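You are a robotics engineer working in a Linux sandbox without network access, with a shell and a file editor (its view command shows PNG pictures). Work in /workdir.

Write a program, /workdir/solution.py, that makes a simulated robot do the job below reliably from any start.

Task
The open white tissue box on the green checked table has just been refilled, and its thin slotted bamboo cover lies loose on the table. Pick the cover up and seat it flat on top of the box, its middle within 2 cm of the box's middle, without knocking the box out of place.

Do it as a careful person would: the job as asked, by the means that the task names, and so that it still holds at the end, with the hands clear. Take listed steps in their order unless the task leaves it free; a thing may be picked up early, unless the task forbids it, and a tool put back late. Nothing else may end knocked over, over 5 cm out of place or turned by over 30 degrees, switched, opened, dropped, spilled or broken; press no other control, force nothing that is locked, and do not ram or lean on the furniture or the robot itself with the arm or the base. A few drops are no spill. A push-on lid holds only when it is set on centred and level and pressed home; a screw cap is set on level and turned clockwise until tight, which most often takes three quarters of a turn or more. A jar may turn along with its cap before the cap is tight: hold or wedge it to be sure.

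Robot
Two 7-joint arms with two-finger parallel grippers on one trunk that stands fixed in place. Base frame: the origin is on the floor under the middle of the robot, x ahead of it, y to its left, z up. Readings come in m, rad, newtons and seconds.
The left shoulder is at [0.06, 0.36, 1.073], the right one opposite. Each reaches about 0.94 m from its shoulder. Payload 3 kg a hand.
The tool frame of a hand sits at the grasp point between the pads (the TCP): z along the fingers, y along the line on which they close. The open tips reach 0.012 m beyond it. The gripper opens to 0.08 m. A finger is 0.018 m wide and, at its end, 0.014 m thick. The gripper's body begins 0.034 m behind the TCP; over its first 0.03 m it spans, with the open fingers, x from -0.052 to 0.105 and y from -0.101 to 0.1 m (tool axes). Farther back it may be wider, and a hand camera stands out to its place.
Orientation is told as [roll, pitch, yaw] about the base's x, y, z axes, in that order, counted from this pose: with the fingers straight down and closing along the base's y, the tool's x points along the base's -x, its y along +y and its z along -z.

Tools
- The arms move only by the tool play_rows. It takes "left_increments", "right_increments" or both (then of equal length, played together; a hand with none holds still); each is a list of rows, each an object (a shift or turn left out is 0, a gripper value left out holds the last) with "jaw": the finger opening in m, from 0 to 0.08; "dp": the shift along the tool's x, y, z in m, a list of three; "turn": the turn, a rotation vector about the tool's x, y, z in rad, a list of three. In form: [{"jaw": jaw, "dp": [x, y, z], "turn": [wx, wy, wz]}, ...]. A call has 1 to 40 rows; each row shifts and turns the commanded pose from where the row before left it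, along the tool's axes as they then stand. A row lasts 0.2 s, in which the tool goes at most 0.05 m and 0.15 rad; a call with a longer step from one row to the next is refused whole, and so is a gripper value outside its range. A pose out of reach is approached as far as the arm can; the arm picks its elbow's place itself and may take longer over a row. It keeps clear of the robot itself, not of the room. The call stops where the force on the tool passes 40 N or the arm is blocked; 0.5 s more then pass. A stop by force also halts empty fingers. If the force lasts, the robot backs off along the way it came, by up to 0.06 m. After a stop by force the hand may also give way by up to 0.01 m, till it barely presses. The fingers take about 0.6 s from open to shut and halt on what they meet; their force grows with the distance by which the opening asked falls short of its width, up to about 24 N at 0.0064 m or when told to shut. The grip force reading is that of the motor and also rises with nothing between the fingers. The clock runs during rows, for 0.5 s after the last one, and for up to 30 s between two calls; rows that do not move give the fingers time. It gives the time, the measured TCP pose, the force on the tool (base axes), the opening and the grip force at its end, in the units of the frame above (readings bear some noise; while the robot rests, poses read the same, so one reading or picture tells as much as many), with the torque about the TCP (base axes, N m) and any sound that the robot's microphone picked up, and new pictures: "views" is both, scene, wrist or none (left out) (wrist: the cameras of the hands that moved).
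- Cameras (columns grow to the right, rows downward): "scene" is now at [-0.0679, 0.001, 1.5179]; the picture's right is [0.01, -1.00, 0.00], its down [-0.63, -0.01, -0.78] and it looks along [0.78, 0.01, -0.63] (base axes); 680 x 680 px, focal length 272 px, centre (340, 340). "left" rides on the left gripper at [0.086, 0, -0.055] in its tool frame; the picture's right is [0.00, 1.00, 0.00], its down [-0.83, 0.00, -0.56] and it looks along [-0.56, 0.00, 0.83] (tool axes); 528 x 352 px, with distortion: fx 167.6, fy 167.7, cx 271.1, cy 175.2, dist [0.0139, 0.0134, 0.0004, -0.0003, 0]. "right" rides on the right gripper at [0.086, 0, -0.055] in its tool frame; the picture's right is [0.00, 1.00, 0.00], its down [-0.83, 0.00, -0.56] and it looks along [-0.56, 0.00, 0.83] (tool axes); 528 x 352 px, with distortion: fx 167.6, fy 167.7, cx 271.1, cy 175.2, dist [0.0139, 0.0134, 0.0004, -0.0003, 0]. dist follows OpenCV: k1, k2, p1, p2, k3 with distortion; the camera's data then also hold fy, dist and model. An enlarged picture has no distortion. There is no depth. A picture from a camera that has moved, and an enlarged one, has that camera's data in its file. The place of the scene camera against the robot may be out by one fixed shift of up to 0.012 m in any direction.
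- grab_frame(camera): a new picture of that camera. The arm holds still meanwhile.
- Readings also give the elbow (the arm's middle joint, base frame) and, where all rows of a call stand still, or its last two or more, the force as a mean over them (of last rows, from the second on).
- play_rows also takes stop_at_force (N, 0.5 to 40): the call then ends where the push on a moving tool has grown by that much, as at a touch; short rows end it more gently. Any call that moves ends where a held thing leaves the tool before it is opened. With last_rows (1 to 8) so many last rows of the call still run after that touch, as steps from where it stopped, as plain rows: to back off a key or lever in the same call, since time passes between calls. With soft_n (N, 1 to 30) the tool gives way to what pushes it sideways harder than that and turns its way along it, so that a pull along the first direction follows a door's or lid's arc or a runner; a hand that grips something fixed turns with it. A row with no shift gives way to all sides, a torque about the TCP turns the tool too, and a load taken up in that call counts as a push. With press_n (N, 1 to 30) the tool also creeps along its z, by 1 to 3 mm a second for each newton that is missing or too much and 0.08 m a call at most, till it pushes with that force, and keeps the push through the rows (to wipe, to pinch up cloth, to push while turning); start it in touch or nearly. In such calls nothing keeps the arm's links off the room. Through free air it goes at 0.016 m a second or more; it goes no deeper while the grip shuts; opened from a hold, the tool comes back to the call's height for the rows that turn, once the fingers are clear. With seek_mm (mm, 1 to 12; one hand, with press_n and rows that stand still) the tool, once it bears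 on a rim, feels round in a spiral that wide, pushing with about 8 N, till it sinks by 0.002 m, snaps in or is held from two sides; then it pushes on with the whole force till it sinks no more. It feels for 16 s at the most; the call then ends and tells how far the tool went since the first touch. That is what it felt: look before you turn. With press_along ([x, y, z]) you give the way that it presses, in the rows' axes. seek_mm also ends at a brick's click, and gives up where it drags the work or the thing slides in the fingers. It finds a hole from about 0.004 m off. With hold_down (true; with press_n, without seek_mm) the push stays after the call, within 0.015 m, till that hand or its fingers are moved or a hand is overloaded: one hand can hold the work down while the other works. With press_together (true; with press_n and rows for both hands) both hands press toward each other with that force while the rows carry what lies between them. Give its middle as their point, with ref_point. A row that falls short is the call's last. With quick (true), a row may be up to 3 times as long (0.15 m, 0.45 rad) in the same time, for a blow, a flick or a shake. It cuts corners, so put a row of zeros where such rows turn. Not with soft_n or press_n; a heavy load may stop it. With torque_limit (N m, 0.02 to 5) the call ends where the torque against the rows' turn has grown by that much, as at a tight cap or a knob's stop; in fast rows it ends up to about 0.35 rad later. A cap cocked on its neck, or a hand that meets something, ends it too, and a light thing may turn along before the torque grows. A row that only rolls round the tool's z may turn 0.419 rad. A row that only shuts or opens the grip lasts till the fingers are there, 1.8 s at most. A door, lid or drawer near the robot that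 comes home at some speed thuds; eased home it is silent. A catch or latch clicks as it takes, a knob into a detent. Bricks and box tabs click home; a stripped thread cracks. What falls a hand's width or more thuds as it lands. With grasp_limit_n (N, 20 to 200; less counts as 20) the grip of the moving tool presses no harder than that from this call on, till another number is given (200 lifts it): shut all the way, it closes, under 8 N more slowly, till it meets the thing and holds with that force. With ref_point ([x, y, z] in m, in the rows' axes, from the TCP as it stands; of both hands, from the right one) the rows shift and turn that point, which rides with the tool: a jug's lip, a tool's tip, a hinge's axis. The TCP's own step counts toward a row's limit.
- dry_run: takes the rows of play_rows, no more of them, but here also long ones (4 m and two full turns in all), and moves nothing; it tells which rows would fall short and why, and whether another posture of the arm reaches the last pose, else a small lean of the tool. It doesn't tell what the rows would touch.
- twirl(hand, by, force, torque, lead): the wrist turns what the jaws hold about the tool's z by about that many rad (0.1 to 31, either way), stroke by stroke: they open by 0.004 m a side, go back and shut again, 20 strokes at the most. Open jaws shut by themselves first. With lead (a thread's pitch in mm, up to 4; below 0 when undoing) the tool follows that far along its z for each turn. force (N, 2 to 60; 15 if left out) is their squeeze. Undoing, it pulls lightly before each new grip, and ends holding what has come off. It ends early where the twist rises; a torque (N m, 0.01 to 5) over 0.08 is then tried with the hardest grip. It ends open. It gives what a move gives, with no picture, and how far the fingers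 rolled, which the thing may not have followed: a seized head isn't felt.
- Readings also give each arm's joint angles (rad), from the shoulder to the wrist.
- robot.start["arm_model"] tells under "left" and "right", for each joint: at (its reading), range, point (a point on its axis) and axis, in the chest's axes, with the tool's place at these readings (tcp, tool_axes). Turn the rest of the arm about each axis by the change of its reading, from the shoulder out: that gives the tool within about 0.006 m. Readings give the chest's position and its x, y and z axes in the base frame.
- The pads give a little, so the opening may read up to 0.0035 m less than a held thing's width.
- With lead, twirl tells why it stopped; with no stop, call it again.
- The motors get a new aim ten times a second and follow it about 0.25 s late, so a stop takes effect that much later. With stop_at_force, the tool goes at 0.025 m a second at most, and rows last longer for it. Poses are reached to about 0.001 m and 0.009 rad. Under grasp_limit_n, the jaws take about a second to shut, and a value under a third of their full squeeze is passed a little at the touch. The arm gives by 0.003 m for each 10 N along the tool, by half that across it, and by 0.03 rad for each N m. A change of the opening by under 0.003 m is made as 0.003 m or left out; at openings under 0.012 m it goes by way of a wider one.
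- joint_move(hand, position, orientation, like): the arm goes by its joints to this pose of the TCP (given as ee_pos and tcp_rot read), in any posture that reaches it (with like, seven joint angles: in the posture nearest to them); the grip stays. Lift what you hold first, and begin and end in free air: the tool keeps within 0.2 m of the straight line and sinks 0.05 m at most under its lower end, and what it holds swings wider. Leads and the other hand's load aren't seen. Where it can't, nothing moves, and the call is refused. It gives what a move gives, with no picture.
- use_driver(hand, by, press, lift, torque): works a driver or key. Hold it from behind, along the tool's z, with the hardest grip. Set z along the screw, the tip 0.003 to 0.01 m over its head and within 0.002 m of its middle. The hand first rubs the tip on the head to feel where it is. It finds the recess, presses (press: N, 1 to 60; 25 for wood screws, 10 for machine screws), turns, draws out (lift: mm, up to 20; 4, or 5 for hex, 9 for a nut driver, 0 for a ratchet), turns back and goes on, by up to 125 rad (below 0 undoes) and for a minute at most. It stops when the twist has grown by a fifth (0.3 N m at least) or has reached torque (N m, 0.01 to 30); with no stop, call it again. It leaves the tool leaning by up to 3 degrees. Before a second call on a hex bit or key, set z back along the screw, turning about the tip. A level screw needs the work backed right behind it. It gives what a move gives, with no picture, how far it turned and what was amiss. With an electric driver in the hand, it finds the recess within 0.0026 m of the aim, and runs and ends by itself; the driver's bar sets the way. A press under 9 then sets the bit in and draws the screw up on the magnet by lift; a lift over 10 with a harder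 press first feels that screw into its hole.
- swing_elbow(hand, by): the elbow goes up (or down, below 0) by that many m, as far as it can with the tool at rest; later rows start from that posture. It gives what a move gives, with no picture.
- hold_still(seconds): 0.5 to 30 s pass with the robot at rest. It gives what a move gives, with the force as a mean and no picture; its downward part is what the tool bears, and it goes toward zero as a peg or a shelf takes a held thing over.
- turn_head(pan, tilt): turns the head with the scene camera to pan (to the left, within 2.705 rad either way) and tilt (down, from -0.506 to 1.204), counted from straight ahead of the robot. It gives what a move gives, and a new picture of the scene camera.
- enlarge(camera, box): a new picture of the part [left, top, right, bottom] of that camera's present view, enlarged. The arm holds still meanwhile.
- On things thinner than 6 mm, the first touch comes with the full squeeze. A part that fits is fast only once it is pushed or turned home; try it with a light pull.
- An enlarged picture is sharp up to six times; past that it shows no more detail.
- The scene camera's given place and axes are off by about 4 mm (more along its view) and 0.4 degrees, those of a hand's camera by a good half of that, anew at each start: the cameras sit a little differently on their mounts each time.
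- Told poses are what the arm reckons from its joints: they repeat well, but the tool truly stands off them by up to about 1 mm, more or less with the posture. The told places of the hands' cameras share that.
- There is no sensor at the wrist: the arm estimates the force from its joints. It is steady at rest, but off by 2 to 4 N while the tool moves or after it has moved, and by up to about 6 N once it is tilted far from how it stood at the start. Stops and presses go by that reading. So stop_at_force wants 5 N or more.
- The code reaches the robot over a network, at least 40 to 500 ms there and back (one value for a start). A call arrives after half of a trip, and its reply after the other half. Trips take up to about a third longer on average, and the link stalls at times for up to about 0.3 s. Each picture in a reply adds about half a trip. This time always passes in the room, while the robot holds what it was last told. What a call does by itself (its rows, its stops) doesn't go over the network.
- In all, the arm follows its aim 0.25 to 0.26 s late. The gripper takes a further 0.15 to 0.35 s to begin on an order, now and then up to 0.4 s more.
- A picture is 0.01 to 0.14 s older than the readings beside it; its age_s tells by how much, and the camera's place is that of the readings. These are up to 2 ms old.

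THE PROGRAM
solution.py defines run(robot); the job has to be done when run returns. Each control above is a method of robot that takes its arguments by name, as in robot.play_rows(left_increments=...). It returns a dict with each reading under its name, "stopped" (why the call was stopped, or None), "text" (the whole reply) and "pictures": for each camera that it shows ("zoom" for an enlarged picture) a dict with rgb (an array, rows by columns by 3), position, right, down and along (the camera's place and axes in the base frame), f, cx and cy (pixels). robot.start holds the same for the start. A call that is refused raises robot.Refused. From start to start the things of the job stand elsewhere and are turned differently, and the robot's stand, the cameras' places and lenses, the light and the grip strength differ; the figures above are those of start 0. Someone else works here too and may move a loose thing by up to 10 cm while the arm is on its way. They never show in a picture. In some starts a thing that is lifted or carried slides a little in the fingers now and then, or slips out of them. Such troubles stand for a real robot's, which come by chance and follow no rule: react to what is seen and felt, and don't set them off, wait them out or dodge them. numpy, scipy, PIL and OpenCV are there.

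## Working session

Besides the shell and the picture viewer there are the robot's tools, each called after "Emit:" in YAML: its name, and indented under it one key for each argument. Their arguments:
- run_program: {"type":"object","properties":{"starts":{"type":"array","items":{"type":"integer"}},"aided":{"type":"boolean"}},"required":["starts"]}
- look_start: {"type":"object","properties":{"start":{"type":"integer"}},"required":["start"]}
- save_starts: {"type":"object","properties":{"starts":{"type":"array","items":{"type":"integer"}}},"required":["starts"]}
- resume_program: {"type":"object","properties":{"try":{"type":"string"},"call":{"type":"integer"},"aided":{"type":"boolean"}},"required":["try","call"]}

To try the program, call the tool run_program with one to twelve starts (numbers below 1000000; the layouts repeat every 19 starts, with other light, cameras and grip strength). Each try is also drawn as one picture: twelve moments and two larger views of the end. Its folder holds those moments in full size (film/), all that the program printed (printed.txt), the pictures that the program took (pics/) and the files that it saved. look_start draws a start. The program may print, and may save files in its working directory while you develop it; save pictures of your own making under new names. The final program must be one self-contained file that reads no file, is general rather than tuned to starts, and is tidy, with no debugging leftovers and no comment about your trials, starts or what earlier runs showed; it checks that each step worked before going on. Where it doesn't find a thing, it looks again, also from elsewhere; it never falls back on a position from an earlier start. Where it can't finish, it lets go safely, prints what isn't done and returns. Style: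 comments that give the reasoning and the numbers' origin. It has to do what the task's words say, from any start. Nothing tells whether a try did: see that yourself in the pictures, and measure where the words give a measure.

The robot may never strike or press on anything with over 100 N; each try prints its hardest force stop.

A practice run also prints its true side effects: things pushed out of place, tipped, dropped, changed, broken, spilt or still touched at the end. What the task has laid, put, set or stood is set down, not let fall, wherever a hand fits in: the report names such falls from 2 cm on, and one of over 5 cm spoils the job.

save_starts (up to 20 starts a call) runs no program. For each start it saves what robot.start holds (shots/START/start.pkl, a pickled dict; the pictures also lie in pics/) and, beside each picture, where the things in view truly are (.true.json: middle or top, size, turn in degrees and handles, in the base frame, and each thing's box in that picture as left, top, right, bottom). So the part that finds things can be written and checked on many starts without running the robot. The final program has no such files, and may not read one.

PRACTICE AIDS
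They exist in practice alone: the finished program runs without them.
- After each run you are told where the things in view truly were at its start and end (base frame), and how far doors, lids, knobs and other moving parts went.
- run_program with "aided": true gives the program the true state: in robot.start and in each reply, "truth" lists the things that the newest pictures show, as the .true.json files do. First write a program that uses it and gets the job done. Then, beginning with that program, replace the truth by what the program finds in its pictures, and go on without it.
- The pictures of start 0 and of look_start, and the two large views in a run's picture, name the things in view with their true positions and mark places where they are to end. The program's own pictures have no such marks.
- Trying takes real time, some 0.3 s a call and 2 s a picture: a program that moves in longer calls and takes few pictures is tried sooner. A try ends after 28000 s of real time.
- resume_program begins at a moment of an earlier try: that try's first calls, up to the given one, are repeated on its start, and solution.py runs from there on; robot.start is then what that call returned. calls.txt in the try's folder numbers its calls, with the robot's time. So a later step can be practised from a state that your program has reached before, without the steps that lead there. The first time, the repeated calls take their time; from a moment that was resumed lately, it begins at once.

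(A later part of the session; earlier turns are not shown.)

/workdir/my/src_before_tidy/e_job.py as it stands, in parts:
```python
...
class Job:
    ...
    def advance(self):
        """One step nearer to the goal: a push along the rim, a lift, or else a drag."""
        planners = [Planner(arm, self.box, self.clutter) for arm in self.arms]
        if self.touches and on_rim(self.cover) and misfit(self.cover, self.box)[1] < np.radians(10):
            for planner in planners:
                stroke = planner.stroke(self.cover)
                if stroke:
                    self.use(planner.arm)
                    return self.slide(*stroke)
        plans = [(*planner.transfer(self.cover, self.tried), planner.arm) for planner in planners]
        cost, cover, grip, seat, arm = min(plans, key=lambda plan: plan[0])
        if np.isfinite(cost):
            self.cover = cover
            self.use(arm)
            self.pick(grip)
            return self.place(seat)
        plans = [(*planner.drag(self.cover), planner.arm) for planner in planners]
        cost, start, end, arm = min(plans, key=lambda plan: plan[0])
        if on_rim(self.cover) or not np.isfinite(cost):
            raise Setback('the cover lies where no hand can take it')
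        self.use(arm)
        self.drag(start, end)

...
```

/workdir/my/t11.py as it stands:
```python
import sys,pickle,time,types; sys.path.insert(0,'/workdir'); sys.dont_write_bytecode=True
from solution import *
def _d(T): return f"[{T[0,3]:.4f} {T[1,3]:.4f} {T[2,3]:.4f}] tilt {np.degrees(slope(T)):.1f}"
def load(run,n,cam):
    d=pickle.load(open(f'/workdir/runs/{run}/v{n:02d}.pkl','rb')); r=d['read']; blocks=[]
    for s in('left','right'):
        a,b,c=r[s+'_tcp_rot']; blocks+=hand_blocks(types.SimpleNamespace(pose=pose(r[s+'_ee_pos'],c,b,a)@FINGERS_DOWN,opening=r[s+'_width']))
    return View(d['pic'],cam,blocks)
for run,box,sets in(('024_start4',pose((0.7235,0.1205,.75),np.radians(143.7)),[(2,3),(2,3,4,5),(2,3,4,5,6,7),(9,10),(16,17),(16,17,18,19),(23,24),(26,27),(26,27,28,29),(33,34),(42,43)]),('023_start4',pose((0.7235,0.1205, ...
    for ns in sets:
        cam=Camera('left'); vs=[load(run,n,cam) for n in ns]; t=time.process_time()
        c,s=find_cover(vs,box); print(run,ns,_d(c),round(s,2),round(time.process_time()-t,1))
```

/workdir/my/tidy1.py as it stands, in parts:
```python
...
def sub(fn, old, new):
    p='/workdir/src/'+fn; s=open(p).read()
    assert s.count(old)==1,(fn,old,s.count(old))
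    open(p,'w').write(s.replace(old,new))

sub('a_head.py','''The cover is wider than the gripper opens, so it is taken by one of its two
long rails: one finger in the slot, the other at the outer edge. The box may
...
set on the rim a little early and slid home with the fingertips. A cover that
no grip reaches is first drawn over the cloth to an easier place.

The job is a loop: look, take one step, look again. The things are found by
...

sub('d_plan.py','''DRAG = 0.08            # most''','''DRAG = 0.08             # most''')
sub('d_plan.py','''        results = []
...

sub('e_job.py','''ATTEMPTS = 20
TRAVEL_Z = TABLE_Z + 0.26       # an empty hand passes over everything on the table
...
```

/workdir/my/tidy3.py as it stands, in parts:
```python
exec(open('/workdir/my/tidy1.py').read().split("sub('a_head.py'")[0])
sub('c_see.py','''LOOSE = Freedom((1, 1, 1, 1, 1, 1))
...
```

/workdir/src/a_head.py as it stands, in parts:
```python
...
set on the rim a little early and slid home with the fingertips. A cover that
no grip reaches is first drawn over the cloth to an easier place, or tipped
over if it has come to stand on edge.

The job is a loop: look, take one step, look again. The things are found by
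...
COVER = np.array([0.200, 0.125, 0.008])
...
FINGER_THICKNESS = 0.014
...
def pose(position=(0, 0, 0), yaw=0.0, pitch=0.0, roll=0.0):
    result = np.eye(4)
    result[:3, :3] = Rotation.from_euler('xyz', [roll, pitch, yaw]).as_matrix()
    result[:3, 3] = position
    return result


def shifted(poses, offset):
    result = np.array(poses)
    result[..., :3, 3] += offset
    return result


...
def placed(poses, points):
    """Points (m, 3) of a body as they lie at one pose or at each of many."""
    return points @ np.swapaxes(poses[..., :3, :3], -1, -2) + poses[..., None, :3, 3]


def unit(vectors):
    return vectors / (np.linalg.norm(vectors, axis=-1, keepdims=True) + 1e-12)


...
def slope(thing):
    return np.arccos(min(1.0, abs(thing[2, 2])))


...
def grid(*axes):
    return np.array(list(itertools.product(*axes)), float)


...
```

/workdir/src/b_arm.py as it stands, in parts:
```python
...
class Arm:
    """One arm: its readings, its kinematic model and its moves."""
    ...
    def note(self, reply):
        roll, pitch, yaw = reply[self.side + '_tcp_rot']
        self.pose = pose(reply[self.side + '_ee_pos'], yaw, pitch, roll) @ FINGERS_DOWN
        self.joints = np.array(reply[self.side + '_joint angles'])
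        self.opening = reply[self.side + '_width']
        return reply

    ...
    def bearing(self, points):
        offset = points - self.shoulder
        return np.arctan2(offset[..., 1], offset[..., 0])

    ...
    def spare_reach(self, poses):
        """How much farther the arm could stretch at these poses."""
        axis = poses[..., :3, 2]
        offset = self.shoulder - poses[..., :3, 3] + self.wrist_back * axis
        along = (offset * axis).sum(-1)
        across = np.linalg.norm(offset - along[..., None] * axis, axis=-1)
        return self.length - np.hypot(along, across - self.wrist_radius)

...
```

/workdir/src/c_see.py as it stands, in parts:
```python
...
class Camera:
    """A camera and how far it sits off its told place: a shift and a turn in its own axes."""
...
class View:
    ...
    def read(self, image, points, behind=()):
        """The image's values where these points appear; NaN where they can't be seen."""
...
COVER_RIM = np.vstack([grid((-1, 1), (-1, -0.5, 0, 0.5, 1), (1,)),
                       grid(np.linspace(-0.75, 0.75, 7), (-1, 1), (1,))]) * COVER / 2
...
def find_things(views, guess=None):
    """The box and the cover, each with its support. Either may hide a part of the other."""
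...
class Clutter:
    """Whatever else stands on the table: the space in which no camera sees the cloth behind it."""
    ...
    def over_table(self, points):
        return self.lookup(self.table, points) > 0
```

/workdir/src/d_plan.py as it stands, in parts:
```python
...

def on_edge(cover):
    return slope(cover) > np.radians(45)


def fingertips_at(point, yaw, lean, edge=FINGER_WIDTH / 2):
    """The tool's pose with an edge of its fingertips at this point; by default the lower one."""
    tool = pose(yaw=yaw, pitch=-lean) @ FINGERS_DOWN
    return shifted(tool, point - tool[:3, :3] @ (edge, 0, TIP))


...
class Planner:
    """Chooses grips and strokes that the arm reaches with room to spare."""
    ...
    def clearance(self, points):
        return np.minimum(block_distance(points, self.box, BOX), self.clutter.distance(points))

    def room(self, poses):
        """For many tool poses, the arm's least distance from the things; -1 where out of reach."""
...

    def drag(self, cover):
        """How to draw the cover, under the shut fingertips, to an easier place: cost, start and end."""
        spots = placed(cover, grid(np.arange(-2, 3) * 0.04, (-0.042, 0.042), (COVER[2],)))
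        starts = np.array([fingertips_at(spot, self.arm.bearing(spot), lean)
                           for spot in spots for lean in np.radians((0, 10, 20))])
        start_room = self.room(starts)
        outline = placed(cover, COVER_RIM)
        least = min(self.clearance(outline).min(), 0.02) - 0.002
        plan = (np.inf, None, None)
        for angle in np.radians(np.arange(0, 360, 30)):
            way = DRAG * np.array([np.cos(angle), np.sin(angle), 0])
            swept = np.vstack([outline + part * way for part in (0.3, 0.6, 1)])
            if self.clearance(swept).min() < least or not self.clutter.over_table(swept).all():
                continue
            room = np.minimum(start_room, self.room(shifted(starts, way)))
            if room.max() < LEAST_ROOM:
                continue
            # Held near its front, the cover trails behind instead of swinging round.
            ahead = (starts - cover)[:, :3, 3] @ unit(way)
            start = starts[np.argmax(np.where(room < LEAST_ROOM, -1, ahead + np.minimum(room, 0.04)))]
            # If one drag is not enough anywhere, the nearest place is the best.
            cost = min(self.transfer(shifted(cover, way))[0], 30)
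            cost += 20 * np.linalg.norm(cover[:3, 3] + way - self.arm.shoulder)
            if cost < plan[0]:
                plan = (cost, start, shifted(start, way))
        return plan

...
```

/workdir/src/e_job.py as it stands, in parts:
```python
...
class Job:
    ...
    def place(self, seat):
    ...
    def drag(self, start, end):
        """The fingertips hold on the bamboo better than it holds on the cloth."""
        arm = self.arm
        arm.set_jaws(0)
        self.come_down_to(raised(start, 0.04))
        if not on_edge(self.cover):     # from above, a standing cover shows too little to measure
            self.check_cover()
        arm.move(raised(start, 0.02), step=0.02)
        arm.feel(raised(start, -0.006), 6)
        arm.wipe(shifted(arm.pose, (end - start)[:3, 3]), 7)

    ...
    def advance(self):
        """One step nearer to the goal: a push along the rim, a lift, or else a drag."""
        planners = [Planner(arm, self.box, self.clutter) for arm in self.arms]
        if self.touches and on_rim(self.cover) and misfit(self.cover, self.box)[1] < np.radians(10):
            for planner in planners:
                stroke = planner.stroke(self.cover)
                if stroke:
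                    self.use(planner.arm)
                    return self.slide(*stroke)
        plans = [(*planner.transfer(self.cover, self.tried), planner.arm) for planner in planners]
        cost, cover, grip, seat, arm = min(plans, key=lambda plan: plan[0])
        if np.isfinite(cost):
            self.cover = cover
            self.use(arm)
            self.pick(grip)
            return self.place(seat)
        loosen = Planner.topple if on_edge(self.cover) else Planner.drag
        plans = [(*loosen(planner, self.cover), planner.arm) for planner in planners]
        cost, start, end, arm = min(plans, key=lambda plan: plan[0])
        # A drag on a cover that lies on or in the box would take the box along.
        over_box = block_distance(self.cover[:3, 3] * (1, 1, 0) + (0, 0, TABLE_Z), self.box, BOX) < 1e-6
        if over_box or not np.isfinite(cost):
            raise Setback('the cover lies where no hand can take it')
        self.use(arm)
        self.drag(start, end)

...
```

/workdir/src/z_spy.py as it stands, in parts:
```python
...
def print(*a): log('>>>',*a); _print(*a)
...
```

Emit:
run_program:
  starts: [23,26,30,6,10,13,15,18,20,31]
  aided: true

```text
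start 23: the program ran to its end; ended at 129 s after 75 calls; force stops 0; side effects: none; picture: runs/026_start23/film.png
truly, at the start (base frame, m): bamboo tissue box cover middle [0.838, 0.226, 0.754], turned -45.0 degrees; tissue box middle [0.724, 0.122, 0.812], turned -36.0 degrees; leather handbag middle [0.518, 0.489, 0.837], turned 52.0 degrees
truly, at the end (base frame, m): bamboo tissue box cover middle [0.725, 0.12, 0.879], turned -36.0 degrees; tissue box middle [0.723, 0.12, 0.812], turned -36.0 degrees
truly, parts that move: wipe pack lid turns from 0 (shut) to 150 (open) degrees: -0 at the start, -0 to -0 on the way, -0 at the end; menu cover turns from 0 (shut) to 175 (open) degrees: -0 at the start, -0 to -0 on the way, -0 at the end
Setback: a move of the left arm ended early (stopped in row 5 (left hand): the held thing left the tool; the commanded pose is now the measured one).
Setback: dropped on purpose.
Done: the cover lies flat on the box, 3 mm off its middle.

start 26: the program ran to its end; ended at 129 s after 68 calls; force stops 0; side effects: none; picture: runs/026_start26/film.png
truly, at the start (base frame, m): bamboo tissue box cover middle [0.846, 0.212, 0.754], turned -45.0 degrees; tissue box middle [0.747, 0.089, 0.812], turned 144.0 degrees; leather handbag middle [0.483, 0.525, 0.837], turned 52.0 degrees; menu cover middle [0.731, 0.695, 0.774], turned to -0.0 degrees (shut 0.0, open 175.0); menu book middle [0.727, 0.693, 0.762], turned -60.0 degrees
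truly, at the end (base frame, m): bamboo tissue box cover middle [0.747, 0.089, 0.879], turned -36.0 degrees; tissue box middle [0.746, 0.089, 0.812], turned 144.0 degrees
truly, parts that move: menu cover turns from 0 (shut) to 175 (open) degrees: -0 at the start, -0 to -0 on the way, -0 at the end; wipe pack lid turns from 0 (shut) to 150 (open) degrees: -0 at the start, -0 to -0 on the way, -0 at the end
Setback: the cover is no longer where it was.
Setback: dropped on purpose.
Done: the cover lies flat on the box, 2 mm off its middle.

start 30: the program ran to its end; ended at 251 s after 101 calls; force stops 0; side effects: bamboo tissue box cover was let fall 3 cm into its place; picture: runs/026_start30/film.png
truly, at the start (base frame, m): bamboo tissue box cover middle [0.894, 0.201, 0.754], turned -45.0 degrees; tissue box middle [0.839, -0.01, 0.812], turned -45.0 degrees; leather handbag middle [0.518, 0.489, 0.837], turned 52.0 degrees
truly, at the end (base frame, m): bamboo tissue box cover middle [0.868, 0.108, 0.816], turned -49.0 degrees; tissue box middle [0.838, -0.01, 0.812], turned -45.0 degrees; wipe pack lid middle [1.076, 0.064, 0.797], turned to -0.0 degrees (shut 0.0, open 150.0); wet wipe pack middle [1.076, 0.065, 0.772], turned 31.0 degrees
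truly, parts that move: wipe pack lid turns from 0 (shut) to 150 (open) degrees: -0 at the start, -0 to -0 on the way, -0 at the end; menu cover turns from 0 (shut) to 175 (open) degrees: -0 at the start, -0 to -0 on the way, -0 at the end
Setback: dropped on purpose.
Setback: the cover lies where no hand can take it.
Setback: the cover lies where no hand can take it.
Setback: the cover lies where no hand can take it.
Setback: the cover lies where no hand can take it.
Setback: the cover lies where no hand can take it.
Setback: the cover lies where no hand can take it.
Setback: the cover lies where no hand can take it.
Setback: the cover lies where no hand can take it.
Setback: the cover lies where no hand can take it.
Setback: the cover lies where no hand can take it.
Setback: the cover lies where no hand can take it.
Not done: the cover is not seated on the box.

start 6: the program ran to its end; ended at 165 s after 83 calls; force stops 0; side effects: none; picture: runs/026_start6/film.png
truly, at the start (base frame, m): bamboo tissue box cover middle [0.654, 0.298, 0.754], turned -45.0 degrees; tissue box middle [0.85, 0.074, 0.812], turned 41.0 degrees; leather handbag middle [0.518, 0.489, 0.837], turned 52.0 degrees
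truly, at the end (base frame, m): bamboo tissue box cover middle [0.852, 0.072, 0.879], turned 41.0 degrees; tissue box middle [0.852, 0.071, 0.812], turned 41.0 degrees
truly, parts that move: wipe pack lid turns from 0 (shut) to 150 (open) degrees: -0 at the start, -0 to -0 on the way, -0 at the end; menu cover turns from 0 (shut) to 175 (open) degrees: -0 at the start, -0 to -0 on the way, -0 at the end
Setback: dropped on purpose.
Done: the cover lies flat on the box, 2 mm off its middle.

start 10: the program ran to its end; ended at 192 s after 99 calls; force stops 0; side effects: none; picture: runs/026_start10/film.png
truly, at the start (base frame, m): bamboo tissue box cover middle [0.821, 0.309, 0.754], turned -45.0 degrees; tissue box middle [0.728, 0.138, 0.812], turned -22.0 degrees; leather handbag middle [0.483, 0.524, 0.837], turned 52.0 degrees; menu cover middle [0.731, 0.694, 0.774], turned to -0.0 degrees (shut 0.0, open 175.0); menu book middle [0.727, 0.692, 0.762], turned -60.0 degrees
truly, at the end (base frame, m): bamboo tissue box cover middle [0.726, 0.137, 0.879], turned -22.0 degrees; tissue box middle [0.728, 0.138, 0.812], turned -22.0 degrees
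truly, parts that move: menu cover turns from 0 (shut) to 175 (open) degrees: -0 at the start, -0 to -0 on the way, -0 at the end; wipe pack lid turns from 0 (shut) to 150 (open) degrees: -0 at the start, -0 to -0 on the way, -0 at the end
Setback: a move of the left arm ended early (stopped in row 6 (left hand): the held thing left the tool; the commanded pose is now the measured one).
Setback: a move of the left arm ended early (stopped in row 5 (left hand): the held thing left the tool; the commanded pose is now the measured one).
Setback: dropped on purpose.
Done: the cover lies flat on the box, 3 mm off its middle.

start 13: the program ran to its end; ended at 97 s after 59 calls; force stops 0; side effects: none; picture: runs/026_start13/film.png
truly, at the start (base frame, m): bamboo tissue box cover middle [0.639, 0.268, 0.754], turned -45.0 degrees; tissue box middle [0.853, 0.066, 0.812], turned 123.0 degrees; leather handbag middle [0.554, 0.524, 0.837], turned 52.0 degrees
truly, at the end (base frame, m): bamboo tissue box cover middle [0.853, 0.065, 0.879], turned -57.0 degrees; tissue box middle [0.853, 0.066, 0.812], turned 123.0 degrees
truly, parts that move: wipe pack lid turns from 0 (shut) to 150 (open) degrees: -0 at the start, -0 to -0 on the way, -0 at the end
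Setback: dropped on purpose.
Done: the cover lies flat on the box, 1 mm off its middle.

start 15: the program ran to its end; ended at 118 s after 59 calls; force stops 0; side effects: none; picture: runs/026_start15/film.png
truly, at the start (base frame, m): bamboo tissue box cover middle [0.564, 0.297, 0.754], turned -45.0 degrees; tissue box middle [0.762, 0.1, 0.812], turned -54.0 degrees; leather handbag middle [0.483, 0.525, 0.837], turned 52.0 degrees
truly, at the end (base frame, m): bamboo tissue box cover middle [0.764, 0.098, 0.879], turned -54.0 degrees; tissue box middle [0.762, 0.099, 0.812], turned -54.0 degrees
truly, parts that move: wipe pack lid turns from 0 (shut) to 150 (open) degrees: -0 at the start, -0 to -0 on the way, -0 at the end
Setback: dropped on purpose.
Done: the cover lies flat on the box, 2 mm off its middle.

start 18: the program ran to its end; ended at 164 s after 90 calls; force stops 0; side effects: none; picture: runs/026_start18/film.png
truly, at the start (base frame, m): bamboo tissue box cover middle [0.714, 0.19, 0.754], turned -45.0 degrees; tissue box middle [0.868, -0.051, 0.812], turned -45.0 degrees; leather handbag middle [0.554, 0.454, 0.837], turned 52.0 degrees
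truly, at the end (base frame, m): bamboo tissue box cover middle [0.868, -0.052, 0.879], turned -45.0 degrees; tissue box middle [0.868, -0.052, 0.812], turned -45.0 degrees; leather handbag middle [0.554, 0.454, 0.837], turned 52.0 degrees
truly, parts that move: wipe pack lid turns from 0 (shut) to 150 (open) degrees: -0 at the start, -0 to -0 on the way, -0 at the end
Setback: the cover is no longer where it was.
Setback: dropped on purpose.
Setback: a move of the right arm ended early (stopped in row 4 (right hand): the held thing left the tool; the commanded pose is now the measured one).
Done: the cover lies flat on the box, 2 mm off its middle.

start 20: the program ran to its end; ended at 138 s after 68 calls; force stops 0; side effects: none; picture: runs/026_start20/film.png
truly, at the start (base frame, m): bamboo tissue box cover middle [0.701, 0.296, 0.754], turned -45.0 degrees; tissue box middle [0.877, 0.034, 0.812], turned 40.0 degrees; leather handbag middle [0.554, 0.454, 0.837], turned 52.0 degrees
truly, at the end (base frame, m): bamboo tissue box cover middle [0.877, 0.034, 0.879], turned -141.0 degrees; tissue box middle [0.878, 0.033, 0.812], turned 39.0 degrees; wipe pack lid middle [1.113, 0.03, 0.797], turned to -0.0 degrees (shut 0.0, open 150.0); wet wipe pack middle [1.112, 0.031, 0.772], turned 31.0 degrees
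truly, parts that move: wipe pack lid turns from 0 (shut) to 150 (open) degrees: -0 at the start, -0 to -0 on the way, -0 at the end; menu cover turns from 0 (shut) to 175 (open) degrees: -0 at the start, -0 to -0 on the way, -0 at the end
Setback: the cover is no longer where it was.
Setback: dropped on purpose.
Done: the cover lies flat on the box, 2 mm off its middle.

start 31: the program ran to its end; ended at 133 s after 69 calls; force stops 0; side effects: none; picture: runs/026_start31/film.png
truly, at the start (base frame, m): bamboo tissue box cover middle [0.681, 0.162, 0.754], turned -45.0 degrees; tissue box middle [0.886, 0.066, 0.812], turned 51.0 degrees; leather handbag middle [0.554, 0.454, 0.837], turned 52.0 degrees
truly, at the end (base frame, m): bamboo tissue box cover middle [0.889, 0.066, 0.879], turned 51.0 degrees; tissue box middle [0.886, 0.066, 0.812], turned 51.0 degrees
truly, parts that move: wipe pack lid turns from 0 (shut) to 150 (open) degrees: -0 at the start, -0 to -0 on the way, -0 at the end; menu cover turns from 0 (shut) to 175 (open) degrees: -0 at the start, -0 to -0 on the way, -0 at the end
Setback: the cover is no longer where it was.
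Setback: dropped on purpose.
Done: the cover lies flat on the box, 1 mm off its middle.
```

```bash
cd /workdir && for s in 23 26 6 10 13 15 18 20 31; do echo "=== $s"; grep -A3 DROP runs/026_start$s/log.txt | tail -1| cut -c1-200; done; grep -A32 DROP runs/026_start30/log.txt | cut -c1-200; python3 - <<'EOF'
import pickle,numpy as np
from PIL import Image
ims=[pickle.load(open(f'runs/026_start30/v{n:02d}.pkl','rb'))['pic']['rgb'] for n in range(8,16)]
ims=[i for i in ims if i.shape[0]==352][-2:]
Image.fromarray(np.hstack(ims).astype('uint8')).save('my/lean.png')
EOF
```

```text
=== 23
  v14 call 44 t=79.1 survey scene []
=== 26
  v13 call 37 t=72.9 survey scene [('cover', [0.834, 0.212, 0.754], -39.0, 180), ('e box', [0.746, 0.089, 0.812], 144.0, 0)]
=== 6
  v08 call 25 t=47.5 survey scene [('cover', [0.782, 0.134, 0.809], -139.0, 67), ('e box', [0.851, 0.073, 0.812], 41.0, 0)]
=== 10
  v20 call 64 t=115.8 survey scene [('cover', [0.796, 0.194, 0.812], -24.0, 90), ('e box', [0.728, 0.138, 0.812], -22.0, 0)]
=== 13
  v08 call 27 t=45.4 survey scene [('cover', [0.718, 0.224, 0.754], -51.0, 0), ('e box', [0.853, 0.066, 0.812], 123.0, 0)]
=== 15
  v08 call 27 t=53.9 survey scene [('cover', [0.615, 0.271, 0.754], -54.0, 0), ('e box', [0.762, 0.099, 0.812], -54.0, 0)]
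=== 18
  v13 call 39 t=71.9 survey scene [('cover', [0.737, 0.122, 0.754], -45.0, 0), ('e box', [0.868, -0.052, 0.812], -45.0, 0)]
=== 20
  v13 call 37 t=78.7 survey scene [('cover', [0.796, 0.137, 0.754], -141.0, 0), ('e box', [0.878, 0.033, 0.812], 39.0, 0)]
=== 31
  v13 call 38 t=77.4 survey scene [('cover', [0.834, 0.211, 0.754], 51.0, 0), ('e box', [0.886, 0.066, 0.812], 51.0, 0)]
DROP at -0.00019332242004328239 [0.8587 0.0575 0.9107] yaw -45.2 tilt 0.2 in box frame [ 0.035 -0.062  0.161] 0.26142919451922386
     set_jaws 0.0560 -> 0.0562
>>> Setback: dropped on purpose.
  v08 call 25 t=44.4 survey scene [('cover', [0.868, 0.108, 0.816], -49.0, 59), ('e box', [0.838, -0.01, 0.812], -45.0, 0)]
     track [0.8331 -0.0149 0.7500] yaw 134.6 tilt 0.0 0.92
     find_things box [0.8331 -0.0149 0.7500] yaw 134.6 tilt 0.0 0.92 cover [0.9185 0.1254 0.7500] yaw 172.7 tilt 0.0 0.35
  v09 call 27 t=49.6 survey left [('cover', [0.868, 0.108, 0.816], -49.0, 59), ('e box', [0.838, -0.01, 0.812], -45.0, 0)]
  v10 call 29 t=51.9 survey left [('cover', [0.868, 0.108, 0.816], -49.0, 59), ('e box', [0.838, -0.01, 0.812], -45.0, 0)]
     track [0.8702 0.0906 0.7519] yaw 136.2 tilt 0.4 0.30
     track [0.8395 -0.0114 0.7500] yaw 135.1 tilt 0.0 1.00
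     find_things box [0.8395 -0.0114 0.7500] yaw 135.1 tilt 0.0 1.00 cover [0.8670 0.1051 0.8139] yaw -58.8 tilt 58.2 0.99
     transfer left none
     transfer right none
     topple left none
     topple right none
>>> Setback: the cover lies where no hand can take it.
  v11 call 31 t=61.9 survey scene [('cover', [0.868, 0.108, 0.816], -49.0, 59), ('e box', [0.838, -0.01, 0.812], -45.0, 0)]
     track [0.8330 -0.0150 0.7500] yaw 134.7 tilt 0.0 0.93
     find_things box [0.8330 -0.0150 0.7500] yaw 134.7 tilt 0.0 0.93 cover [0.9186 0.1252 0.7500] yaw 172.6 tilt 0.0 0.35
  v12 call 33 t=67.1 survey left [('cover', [0.868, 0.108, 0.816], -49.0, 59), ('e box', [0.838, -0.01, 0.812], -45.0, 0)]
  v13 call 35 t=69.5 survey left [('cover', [0.868, 0.108, 0.816], -49.0, 59), ('e box', [0.838, -0.01, 0.812], -45.0, 0)]
     track [0.8713 0.0903 0.7514] yaw 136.2 tilt 0.3 0.31
     track [0.8397 -0.0115 0.7500] yaw 135.1 tilt 0.0 1.00
     find_things box [0.8397 -0.0115 0.7500] yaw 135.1 tilt 0.0 1.00 cover [0.8671 0.1049 0.8138] yaw -58.9 tilt 58.3 0.99
     transfer left none
     transfer right none
     topple left none
     topple right none
>>> Setback: the cover lies where no hand can take it.
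  v14 call 37 t=79.8 survey scene [('cover', [0.868, 0.108, 0.816], -49.0, 59), ('e box', [0.838, -0.01, 0.812], -45.0, 0)]
     track [0.8331 -0.0150 0.7500] yaw 134.7 tilt 0.0 0.92
     find_things box [0.8332 -0.0149 0.7500] yaw 134.7 tilt 0.0 0.93 cover [0.9200 0.1254 0.7500] yaw 173.1 tilt 0.0 0.37
  v15 call 39 t=85.1 survey left [('cover', [0.868, 0.108, 0.816], -49.0, 59), ('e box', [0.838, -0.01, 0.812], -45.0, 0)]
```

View /workdir/my/lean.png

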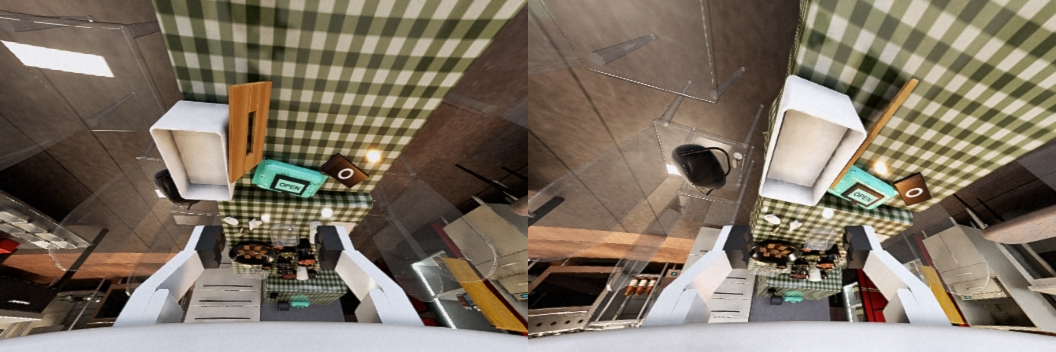

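```bash
cd /workdir && cat my/plantest.py | head -30; cat > my/t13.py <<'EOF'
exec(open('/workdir/my/t11.py').read().split('for run,box')[0])
np.set_printoptions(precision=3,suppress=True,linewidth=200)
run='026_start30'; cam=Camera('left'); vs=[load(run,n,cam) for n in (9,10)]; scene=load(run,8,Camera('scene'))
(box,_),(cover,_)=find_things(vs,pose((0.839,-0.012,.75),np.radians(135)))
cl=Clutter([scene]+vs,box,cover)
st=pickle.load(open('/workdir/shots/11/start.pkl','rb')); arm=Arm(types.SimpleNamespace(start=st),'left')
r=pickle.load(open(f'/workdir/runs/{run}/v10.pkl','rb'))['read']; arm.note(r)
self=Planner(arm,box,cl)
axis = np.argmax(np.abs(cover[2, :2]))
up, edge = np.sign(cover[2, axis]) * COVER[axis] * cover[:3, axis], cover[:3, 1 - axis]
middle = cover[:3, 3] + COVER[2] / 2 * cover[:3, 2]
ways = np.outer((-1, 1), unit(cover[:3, 2] * (1, 1, 0)))
landings = middle + COVER[axis] / 2 * ways
print(axis,up,edge,ways,landings,self.clearance(landings),cl.over_table(landings))
out=ways[1]
spot = middle + up / 2 + (FINGER_THICKNESS - 0.002) * out
starts = np.array([fingertips_at(spot + along * edge, np.arctan2(edge[1], edge[0]) + turn, lean)
                   for along in (0, -0.04, 0.04) for turn in (0, np.pi)
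                   for lean in np.radians((0, -15, 15, -30))])
way = (max(0, -up @ out) + 0.03) * out
print(spot,way); print(self.room(starts).reshape(-1,4)); print(self.room(shifted(starts,way)).reshape(-1,4)); print(arm.spare_reach(starts).reshape(-1,4)); print(arm.spare_reach(shifted(starts,way)).reshape(-1,4))
EOF
python3 my/t13.py
```

```text
import sys,pickle,time; sys.path.insert(0,'my')
exec(''.join(open(f'src/{n}.py').read() for n in ['a_head','b_arm','d_plan']))
from reach import truth
class R: pass
def P(o): return pose([*o['centre'][:2],o['foot_top_z'][0]],np.radians(o['yaw']))
class Bag:
    def __init__(s,o): s.p=P(o); s.size=np.array(o['size'])
    def distance(s,pts): return block_distance(pts,s.p,s.size-[0.06,0.06,0.03])-0.03
np.set_printoptions(precision=3,suppress=True)
for i in range(19):
  for side in('left','right'):
    r=R(); r.start=pickle.load(open(f'shots/{i}/start.pkl','rb')); t=truth(i)
    a=Arm(r,side); box=P(t['tissue box']); pl=Planner(a,box,Bag(t['leather handbag']))
    t0=time.time(); cost,c,g,s=pl.transfer(P(t['bamboo tissue box cover']))
    if c is None:
        if side=='left': print(i,side,None)
        continue
    off=(s-box)[:3,3]@box[:3,:3]; tip=g[:3,3]+TIP*g[:3,2]
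    print(i,side,'tip',tip[:2],'lean',round(np.degrees(np.arcsin(-g[2,0]))),'yaw',round(np.degrees(heading(c@g))),'->',round(np.degrees(heading(s@g))),'swivel',round(np.degrees(a.swivel(c@g,s@g))),'off',off[:2],'room %.3f cost %.1f spare %.3f %.3f'%(pl.room((c@g)[None])[0],cost,a.spare_reach(c@g),a.spare_reach(s@g)), 'stroke' if np.abs(off[:2]).max()>0.006 and pl.stroke(s) else '')
1 [-0.06  -0.043  0.101] [ 0.668 -0.74   0.082] [[-0.701 -0.713 -0.   ]
 [ 0.701  0.713  0.   ]] [[0.826 0.066 0.82 ]
 [0.913 0.155 0.82 ]] [0.    0.107] [ True  True]
[0.848 0.097 0.87 ] [0.072 0.073 0.   ]
[[-1.    -1.     0.034 -1.   ]
 [-1.    -1.    -1.    -1.   ]
 [-1.    -1.     0.042 -1.   ]
 [-1.    -1.    -1.    -1.   ]
 [-1.    -1.    -1.    -1.   ]
 [-1.    -1.    -1.    -1.   ]]
[[-1. -1. -1. -1.]
 [-1. -1. -1. -1.]
 [-1. -1. -1. -1.]
 [-1. -1. -1. -1.]
 [-1. -1. -1. -1.]
 [-1. -1. -1. -1.]]
[[-0.032 -0.084  0.016 -0.137]
 [-0.016  0.03  -0.069  0.066]
 [ 0.003 -0.048  0.05  -0.101]
 [ 0.019  0.064 -0.033  0.099]
 [-0.067 -0.12  -0.019 -0.173]
 [-0.051 -0.004 -0.104  0.033]]
[[-0.081 -0.13  -0.037 -0.18 ]
 [-0.066 -0.023 -0.116  0.011]
 [-0.049 -0.097 -0.005 -0.146]
 [-0.034  0.008 -0.083  0.041]
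 [-0.114 -0.164 -0.069 -0.215]
 [-0.099 -0.055 -0.149 -0.02 ]]
```

```bash
cd /workdir && python3 - <<'EOF'
exec(open('/workdir/my/tidy1.py').read().split("sub('a_head.py'")[0])
sub('d_plan.py','''        axis = np.argmax(np.abs(cover[2, :2]))
        up, edge = np.sign(cover[2, axis]) * COVER[axis] * cover[:3, axis], cover[:3, 1 - axis]
        middle''','''        axis = np.argmax(np.abs(cover[2, :2]))
        up = COVER[axis] * cover[:3, axis] * np.sign(cover[2, axis])
        edge = COVER[1 - axis] * cover[:3, 1 - axis]
        middle''')
sub('d_plan.py','''        starts = np.array([fingertips_at(spot + along * edge, np.arctan2(edge[1], edge[0]) + turn, lean)
                           for along in (0, -0.04, 0.04) for turn in (0, np.pi)
                           for lean in np.radians((0, -15, 15, -30))])
''','''        starts = np.array([fingertips_at(spot + part * edge, np.arctan2(edge[1], edge[0]) + turn, lean)
                           for part in (0, -0.2, 0.2, -0.4, 0.4) for turn in (0, np.pi)
                           for lean in np.radians((0, -15, 15, -30, 25))])
''')
EOF
./build.sh src/z_spy.py; grep -A22 DROP runs/026_start6/log.txt | cut -c1-200; grep -A18 DROP runs/026_start10/log.txt | cut -c1-200
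```

```text
DROP at 0.016158623146166295 [0.8048 0.1399 0.9089] yaw -111.8 tilt 0.1 in box frame [0.009 0.08  0.159] 27.339956717247734
     set_jaws 0.0560 -> 0.056
>>> Setback: dropped on purpose.
  v08 call 25 t=47.5 survey scene [('cover', [0.782, 0.134, 0.809], -139.0, 67), ('e box', [0.851, 0.073, 0.812], 41.0, 0)]
     track [0.8458 0.0594 0.7500] yaw 40.5 tilt 0.0 0.65
     find_things box [0.8458 0.0594 0.7500] yaw 40.5 tilt 0.0 0.65 cover [0.8309 0.1200 0.7500] yaw 39.7 tilt 0.0 0.62
  v09 call 27 t=52.9 survey left [('cover', [0.782, 0.134, 0.809], -139.0, 67), ('e box', [0.851, 0.073, 0.812], 41.0, 0)]
  v10 call 29 t=55.1 survey left [('cover', [0.782, 0.134, 0.809], -139.0, 67), ('e box', [0.851, 0.073, 0.812], 41.0, 0)]
     track [0.8015 0.1070 0.7385] yaw 39.0 tilt 14.3 0.66
     track [0.8535 0.0711 0.7500] yaw 40.2 tilt 0.0 0.90
     find_things box [0.8535 0.0711 0.7500] yaw 40.2 tilt 0.0 0.90 cover [0.7841 0.1312 0.8089] yaw 40.3 tilt 67.7 1.00
     transfer left cost 3.9 tip [ 0.    -0.038] lean -20 off [0. 0.]
     transfer right cost 7.4 tip [0.03  0.038] lean -25 off [-0.005 -0.   ]
     set_jaws 0.0615 -> 0.062
  v11 call 32 t=69.4 check_cover left [('cover', [0.782, 0.134, 0.809], -139.0, 67), ('e box', [0.851, 0.073, 0.812], 41.0, 0)]
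     track [0.7826 0.1311 0.8072] yaw 40.7 tilt 66.6 0.98
  v12 call 34 t=72.0 check_cover left [('cover', [0.782, 0.134, 0.809], -139.0, 67), ('e box', [0.851, 0.073, 0.812], 41.0, 0)]
     track [0.7832 0.1310 0.8073] yaw 40.8 tilt 66.5 0.99
     feel 6 N, ended [-0.3  0.  -0. ] from goal
  v13 call 37 t=76.1 check_cover left [('cover', [0.782, 0.133, 0.808], -139.0, 65), ('e box', [0.852, 0.072, 0.812], 41.0, 0)]
     track [0.7835 0.1309 0.8066] yaw 40.7 tilt 64.8 0.99
     set_jaws 0.0000 -> 0.0486
     with_cover_at 0.920
DROP at 0.007785670759082906 [0.7667 0.2018 0.9097] yaw -31.0 tilt 0.4 in box frame [-0.01  -0.072  0.16 ] 8.798304872109517
     set_jaws 0.0560 -> 0.0562
>>> Setback: dropped on purpose.
  v20 call 64 t=115.8 survey scene [('cover', [0.796, 0.194, 0.812], -24.0, 90), ('e box', [0.728, 0.138, 0.812], -22.0, 0)]
     track [0.7313 0.1394 0.7500] yaw 157.3 tilt 0.0 0.91
     find_things box [0.7313 0.1394 0.7500] yaw 157.3 tilt 0.0 0.91 cover [0.8832 0.1718 0.7500] yaw 48.8 tilt 0.0 0.24
  v21 call 66 t=120.2 survey left [('cover', [0.796, 0.194, 0.812], -24.0, 90), ('e box', [0.728, 0.138, 0.812], -22.0, 0)]
  v22 call 68 t=122.7 survey left [('cover', [0.796, 0.194, 0.812], -24.0, 90), ('e box', [0.728, 0.138, 0.812], -22.0, 0)]
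     track [0.8204 0.1835 0.7516] yaw 156.2 tilt 0.7 0.40
     track [0.7296 0.1385 0.7500] yaw 158.1 tilt 0.0 1.00
     find_things box [0.7296 0.1385 0.7500] yaw 158.1 tilt 0.0 1.00 cover [0.7984 0.2026 0.8292] yaw 9.0 tilt 74.0 0.66
  v23 call 70 t=131.5 survey left [('cover', [0.796, 0.194, 0.812], -24.0, 90), ('e box', [0.728, 0.138, 0.812], -22.0, 0)]
  v24 call 72 t=133.9 survey left [('cover', [0.796, 0.194, 0.812], -24.0, 90), ('e box', [0.728, 0.138, 0.812], -22.0, 0)]
     track [0.8130 0.1860 0.7526] yaw 156.3 tilt 1.1 0.26
     track [0.7287 0.1393 0.7500] yaw 158.3 tilt 0.0 0.98
     find_things box [0.7287 0.1393 0.7500] yaw 158.3 tilt 0.0 0.98 cover [0.7978 0.1913 0.8125] yaw 155.5 tilt 90.0 0.93
     transfer left cost 5.4 tip [-0.075  0.001] lean 15 off [0. 0.]
     transfer right none
     set_jaws 0.0615 -> 0.0612
```

Emit:
resume_program:
  try: "026_start30"
  call: 24
  aided: true

```text
start 30: the program ran to its end; ended at 446 s after 153 calls; force stops 0; side effects: none; picture: runs/027_start30/film.png
truly, at the start (base frame, m): bamboo tissue box cover middle [0.894, 0.201, 0.754], turned -45.0 degrees; tissue box middle [0.839, -0.01, 0.812], turned -45.0 degrees; leather handbag middle [0.518, 0.489, 0.837], turned 52.0 degrees
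truly, at the end (base frame, m): bamboo tissue box cover middle [0.881, 0.121, 0.805], turned -52.0 degrees; tissue box middle [0.837, -0.011, 0.812], turned -45.0 degrees
truly, parts that move: wipe pack lid turns from 0 (shut) to 150 (open) degrees: -0 at the start, -0 to -0 on the way, -0 at the end; menu cover turns from 0 (shut) to 175 (open) degrees: -0 at the start, -0 to -0 on the way, -0 at the end
Setback: the cover lies where no hand can take it.
Setback: the cover lies where no hand can take it.
Setback: the cover lies where no hand can take it.
Setback: the cover lies where no hand can take it.
Setback: the cover lies where no hand can take it.
Setback: the cover lies where no hand can take it.
Setback: the cover lies where no hand can take it.
Setback: the cover lies where no hand can take it.
Setback: the cover lies where no hand can take it.
Setback: the cover lies where no hand can take it.
Setback: the cover lies where no hand can take it.
Setback: the cover lies where no hand can take it.
Setback: the cover lies where no hand can take it.
Setback: the cover lies where no hand can take it.
Setback: the cover lies where no hand can take it.
Setback: the cover lies where no hand can take it.
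Setback: the cover lies where no hand can take it.
Setback: the cover lies where no hand can take it.
Not done: the cover is not seated on the box.
```

```bash
cd /workdir && head -48 runs/027_start30/log.txt | cut -c1-200; echo ....; sed -n '/DROP/,$p' runs/026_start10/log.txt | sed -n '18,50p' | cut -c1-200; echo; sed -n '/def topple/,$p' src/d_plan.py
```

```text
  v01 call 1 t=44.4 survey scene [('cover', [0.868, 0.108, 0.816], -49.0, 59), ('e box', [0.838, -0.01, 0.812], -45.0, 0)]
     track [0.8332 -0.0149 0.7500] yaw 134.6 tilt 0.0 0.92
     find_things box [0.8332 -0.0149 0.7500] yaw 134.6 tilt 0.0 0.92 cover [0.9190 0.1253 0.7500] yaw 173.3 tilt 0.0 0.37
  v02 call 3 t=50.0 survey left [('cover', [0.868, 0.108, 0.816], -49.0, 59), ('e box', [0.838, -0.01, 0.812], -45.0, 0)]
  v03 call 5 t=52.4 survey left [('cover', [0.868, 0.108, 0.816], -49.0, 59), ('e box', [0.838, -0.01, 0.812], -45.0, 0)]
     track [0.8714 0.0905 0.7511] yaw 136.3 tilt 0.2 0.28
     track [0.8396 -0.0115 0.7500] yaw 135.0 tilt 0.0 1.00
     find_things box [0.8396 -0.0115 0.7500] yaw 135.0 tilt 0.0 1.00 cover [0.8672 0.1077 0.8176] yaw 125.3 tilt 54.2 0.82
     transfer left none
     transfer right none
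     topple left cost -0.038 [0.8231 0.1246 0.8817] yaw -48.0 tilt 25.0 -> [0.8950 0.1979 0.8817] yaw -48.0 tilt 25.0
     topple right none
     set_jaws 0.0000 -> 0.0
     feel 6 N, ended [-0.2 -0.2  0.3] from goal
  v04 call 13 t=77.0 survey scene [('cover', [0.877, 0.116, 0.811], -52.0, 50), ('e box', [0.838, -0.011, 0.812], -45.0, 0)]
     track [0.8328 -0.0156 0.7500] yaw 134.5 tilt 0.0 0.90
     find_things box [0.8328 -0.0156 0.7500] yaw 134.5 tilt 0.0 0.90 cover [0.8566 0.1503 0.8750] yaw -149.8 tilt 0.0 0.30
  v05 call 15 t=82.3 survey left [('cover', [0.877, 0.116, 0.811], -52.0, 50), ('e box', [0.838, -0.011, 0.812], -45.0, 0)]
  v06 call 17 t=84.8 survey left [('cover', [0.877, 0.116, 0.811], -52.0, 50), ('e box', [0.838, -0.011, 0.812], -45.0, 0)]
     track [0.8895 0.1007 0.7546] yaw 129.2 tilt 18.2 0.32
     track [0.8392 -0.0119 0.7500] yaw 134.8 tilt 0.0 1.00
     find_things box [0.8392 -0.0119 0.7500] yaw 134.8 tilt 0.0 1.00 cover [0.8770 0.1135 0.8060] yaw -58.7 tilt 50.1 0.99
     transfer left none
     transfer right none
     topple left cost -0.027 [0.8052 0.1625 0.8617] yaw -51.2 tilt 25.0 -> [0.8836 0.2387 0.8617] yaw -51.2 tilt 25.0
     topple right none
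     set_jaws 0.0000 -> 0.0
     feel 6 N, ended [ 0.3 -0.3 -0.7] from goal
  v07 call 25 t=109.4 survey scene [('cover', [0.881, 0.121, 0.805], -52.0, 41), ('e box', [0.837, -0.011, 0.812], -45.0, 0)]
     track [0.8328 -0.0161 0.7500] yaw 134.3 tilt 0.0 0.97
     find_things box [0.8328 -0.0161 0.7500] yaw 134.3 tilt 0.0 0.97 cover [0.8534 0.1476 0.8750] yaw -150.9 tilt 0.0 0.29
  v08 call 27 t=114.8 survey left [('cover', [0.881, 0.121, 0.805], -52.0, 41), ('e box', [0.837, -0.011, 0.812], -45.0, 0)]
  v09 call 29 t=117.1 survey left [('cover', [0.881, 0.121, 0.805], -52.0, 41), ('e box', [0.837, -0.011, 0.812], -45.0, 0)]
     track [0.8943 0.0955 0.7518] yaw 132.7 tilt 0.3 0.41
     track [0.8388 -0.0127 0.7500] yaw 134.8 tilt 0.0 1.00
     find_things box [0.8388 -0.0127 0.7500] yaw 134.8 tilt 0.0 1.00 cover [0.8801 0.1177 0.8016] yaw -57.6 tilt 41.1 0.92
     transfer left none
     transfer right none
     drag left none
     drag right none
>>> Setback: the cover lies where no hand can take it.
  v10 call 32 t=128.0 survey scene [('cover', [0.881, 0.121, 0.805], -52.0, 41), ('e box', [0.837, -0.011, 0.812], -45.0, 0)]
     track [0.8330 -0.0158 0.7500] yaw 133.9 tilt 0.0 0.96
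     find_things box [0.8330 -0.0158 0.7500] yaw 133.9 tilt 0.0 0.96 cover [0.9407 0.1180 0.7500] yaw 164.8 tilt 0.0 0.32
  v11 call 34 t=133.1 survey left [('cover', [0.881, 0.121, 0.805], -52.0, 41), ('e box', [0.837, -0.011, 0.812], -45.0, 0)]
  v12 call 36 t=135.4 survey left [('cover', [0.881, 0.121, 0.805], -52.0, 41), ('e box', [0.837, -0.011, 0.812], -45.0, 0)]
     track [0.8862 0.1072 0.7511] yaw 133.8 tilt 1.1 0.39
     track [0.8389 -0.0128 0.7500] yaw 134.6 tilt 0.0 1.00
....
     transfer right none
     set_jaws 0.0615 -> 0.0612
  v25 call 75 t=152.6 check_cover left [('cover', [0.796, 0.194, 0.812], -24.0, 90), ('e box', [0.728, 0.138, 0.812], -22.0, 0)]
     track [0.7936 0.1873 0.8116] yaw -28.5 tilt 89.7 1.00
  v26 call 77 t=155.0 check_cover left [('cover', [0.796, 0.194, 0.812], -24.0, 90), ('e box', [0.728, 0.138, 0.812], -22.0, 0)]
     track [0.7938 0.1879 0.8119] yaw -38.9 tilt 89.7 1.00
     feel 6 N, ended [ 0.6 -0.4  0.4] from goal
  v27 call 80 t=159.1 check_cover left [('cover', [0.796, 0.194, 0.812], -24.0, 90), ('e box', [0.728, 0.138, 0.812], -22.0, 0)]
     track [0.7941 0.1885 0.8120] yaw -33.1 tilt 89.8 0.99
     set_jaws 0.0000 -> 0.0494
     with_cover_at 0.920
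  v28 call 84 t=165.0 check_grip left [('cover', [0.806, 0.212, 0.92], -24.0, 90), ('e box', [0.728, 0.138, 0.812], -22.0, 0)]
     track [0.8039 0.2061 0.9193] yaw 11.8 tilt 89.7 0.99
  v29 call 86 t=170.0 check_grip left [('cover', [0.729, 0.142, 0.904], -22.0, 2), ('e box', [0.728, 0.138, 0.812], -22.0, 0)]
     track [0.7304 0.1447 0.8972] yaw -21.8 tilt 1.3 0.99
  v30 call 87 t=170.0 check_box scene [('cover', [0.729, 0.142, 0.904], -22.0, 2), ('e box', [0.728, 0.138, 0.812], -22.0, 0)]
     check_box False [0.7276 0.1387 0.7500] yaw 158.1 tilt 0.0
   stop: stopped in row 11 (left hand): the force on the tool changed by as much as was asked; the commanded pose now lies on the row's line, as far along as t
     feel 5 N, ended [-0.   0.9  6.2] from goal
     set_jaws 0.0595 -> 0.06
  v31 call 95 t=184.5 survey scene [('cover', [0.726, 0.137, 0.879], -22.0, 0), ('e box', [0.728, 0.138, 0.812], -22.0, 0)]
     track [0.7320 0.1395 0.7500] yaw 157.3 tilt 0.0 0.89
     find_things box [0.7320 0.1395 0.7500] yaw 157.3 tilt 0.0 0.89 cover [0.7326 0.1365 0.8750] yaw 157.1 tilt 0.0 0.98
  v32 call 97 t=189.0 survey left [('cover', [0.726, 0.137, 0.879], -22.0, 0), ('e box', [0.728, 0.138, 0.812], -22.0, 0)]
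  v33 call 99 t=191.3 survey left [('cover', [0.726, 0.137, 0.879], -22.0, 0), ('e box', [0.728, 0.138, 0.812], -22.0, 0)]
     track [0.7279 0.1382 0.7500] yaw 157.7 tilt 0.0 1.00
     find_things box [0.7279 0.1382 0.7500] yaw 157.7 tilt 0.0 1.00 cover [0.7265 0.1370 0.8750] yaw 158.3 tilt 0.0 0.99
>>> Done: the cover lies flat on the box, 3 mm off its middle.

    def topple(self, cover):
        """How to tip over a cover that stands on edge, like a book on a shelf: cost, start and end."""
        axis = np.argmax(np.abs(cover[2, :2]))
        up = COVER[axis] * cover[:3, axis] * np.sign(cover[2, axis])
        edge = COVER[1 - axis] * cover[:3, 1 - axis]
        middle = cover[:3, 3] + COVER[2] / 2 * cover[:3, 2]
        ways = np.outer((-1, 1), unit(cover[:3, 2] * (1, 1, 0)))
        landings = middle + COVER[axis] / 2 * ways
        space = self.clearance(landings) * self.clutter.over_table(landings)
        out = ways[np.argmax(space)]
        # The fingertips overlap only the outer 6 mm of the top edge, since the rim may be right behind.
        spot = middle + up / 2 + (FINGER_THICKNESS - 0.002) * out
        starts = np.array([fingertips_at(spot + part * edge, np.arctan2(edge[1], edge[0]) + turn, lean)
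                           for part in (0, -0.2, 0.2, -0.4, 0.4) for turn in (0, np.pi)
                           for lean in np.radians((0, -15, 15, -30, 25))])
        way = (max(0, -up @ out) + 0.03) * out      # far past the 8 mm on which it stands
        room = np.minimum(self.room(starts), self.room(shifted(starts, way)))
        if min(room.max(), space.max()) < LEAST_ROOM:
            return np.inf, None, None
        start = starts[np.argmax(np.minimum(room, 0.02))]
        return -room.max(), start, shifted(start, way)
```

```bash
cd /workdir && cp -r src my/src_with_topple && cat > my/tidy4.py <<'EOF'
exec(open('/workdir/my/tidy1.py').read().split("sub('a_head.py'")[0])
p='/workdir/src/d_plan.py'; s=open(p).read(); s=s[:s.index('\n    def topple')]+'\n'; open(p,'w').write(s)
sub('d_plan.py','''def on_edge(cover):
    return slope(cover) > np.radians(45)
''','''def steep(cover):
    """On a steeper face than this, a fingertip that presses straight down slides off."""
    return slope(cover) > np.radians(25)
''')
sub('d_plan.py','''    def drag(self, cover):
        """How to draw the cover, under the shut fingertips, to an easier place: cost, start and end."""
        spots = placed(cover, grid(np.arange(-2, 3) * 0.04, (-0.042, 0.042), (COVER[2],)))
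        starts = np.array([fingertips_at(spot, self.arm.bearing(spot), lean)
                           for spot in spots for lean in np.radians((0, 10, 20))])
        start_room = self.room(starts)
        outline = placed(cover, COVER_RIM)
        least = min(self.clearance(outline).min(), 0.02) - 0.002
''','''    def fingerholds(self, cover):
        """Poses of the shut fingertips on the cover's rails or, if it is steep, on its top edge."""
        parts = np.linspace(-0.4, 0.4, 5)
        spots = placed(cover, COVER * grid(parts, (-1 / 3, 1 / 3), (1,)))
        yaws = [self.arm.bearing(cover[:3, 3])]
        if steep(cover):
            axis = np.argmax(np.abs(cover[2, :2]))
            up, along = np.sign(cover[2, axis]) * np.eye(3)[axis], np.eye(3)[1 - axis]
            spots = placed(cover, COVER * (up / 2 + np.outer(parts, along) + (0, 0, 0.5)))
            # They overlap only its outer 6 mm, since the box's rim may be right behind.
            out = unit(cover[:3, 2] * (1, 1, 0))
            spots += (FINGER_THICKNESS - 0.002) * out * np.sign(out @ (cover - self.box)[:3, 3])
            yaws = np.arctan2(out[1], out[0]) + np.radians((-90, 90))
        return np.array([fingertips_at(spot, yaw, lean)
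                         for spot in spots for yaw in yaws for lean in np.radians((0, 10, 20))])

    def drag(self, cover):
        """How to draw the cover, under the shut fingertips, to an easier place: cost, start and end."""
        starts = self.fingerholds(cover)
        start_room = self.room(starts)
        outline = placed(cover, COVER_RIM)
        # It is to come no nearer to other things than it is, and to get clear of what it touches.
        least = np.clip(self.clearance(outline).min() - 0.002, 0.001, 0.018)
''')
sub('e_job.py','''        loosen = Planner.topple if on_edge(self.cover) else Planner.drag
        plans = [(*loosen(planner, self.cover), planner.arm) for planner in planners]
''','''        plans = [(*planner.drag(self.cover), planner.arm) for planner in planners]
''')
sub('e_job.py','''        if not on_edge(self.cover):     # from above, a standing cover shows too little to measure
''','''        if not steep(self.cover):       # seen from above, a steep cover shows too little to measure
''')
sub('a_head.py','''no grip reaches is first drawn over the cloth to an easier place, or tipped
over if it has come to stand on edge.
''','''no grip reaches is first drawn over the cloth to an easier place.
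''')
EOF
python3 my/tidy4.py; sed -i "/_wrap('topple'/d" src/z_spy.py; echo "ATTEMPTS=8" > src/z_short.py; ./build.sh src/z_spy.py src/z_short.py; tail -c 300 src/d_plan.py | cat -A | tail -5; head -3 src/e_job.py
```

```text
            cost += 20 * np.linalg.norm(cover[:3, 3] + way - self.arm.shoulder)$
            if cost < plan[0]:$
                plan = (cost, start, shifted(start, way))$
        return plan$
$
# ------------------------------------------------------------------ the job

ATTEMPTS = 20                       # one or two steps do the job; the rest is for setbacks
```

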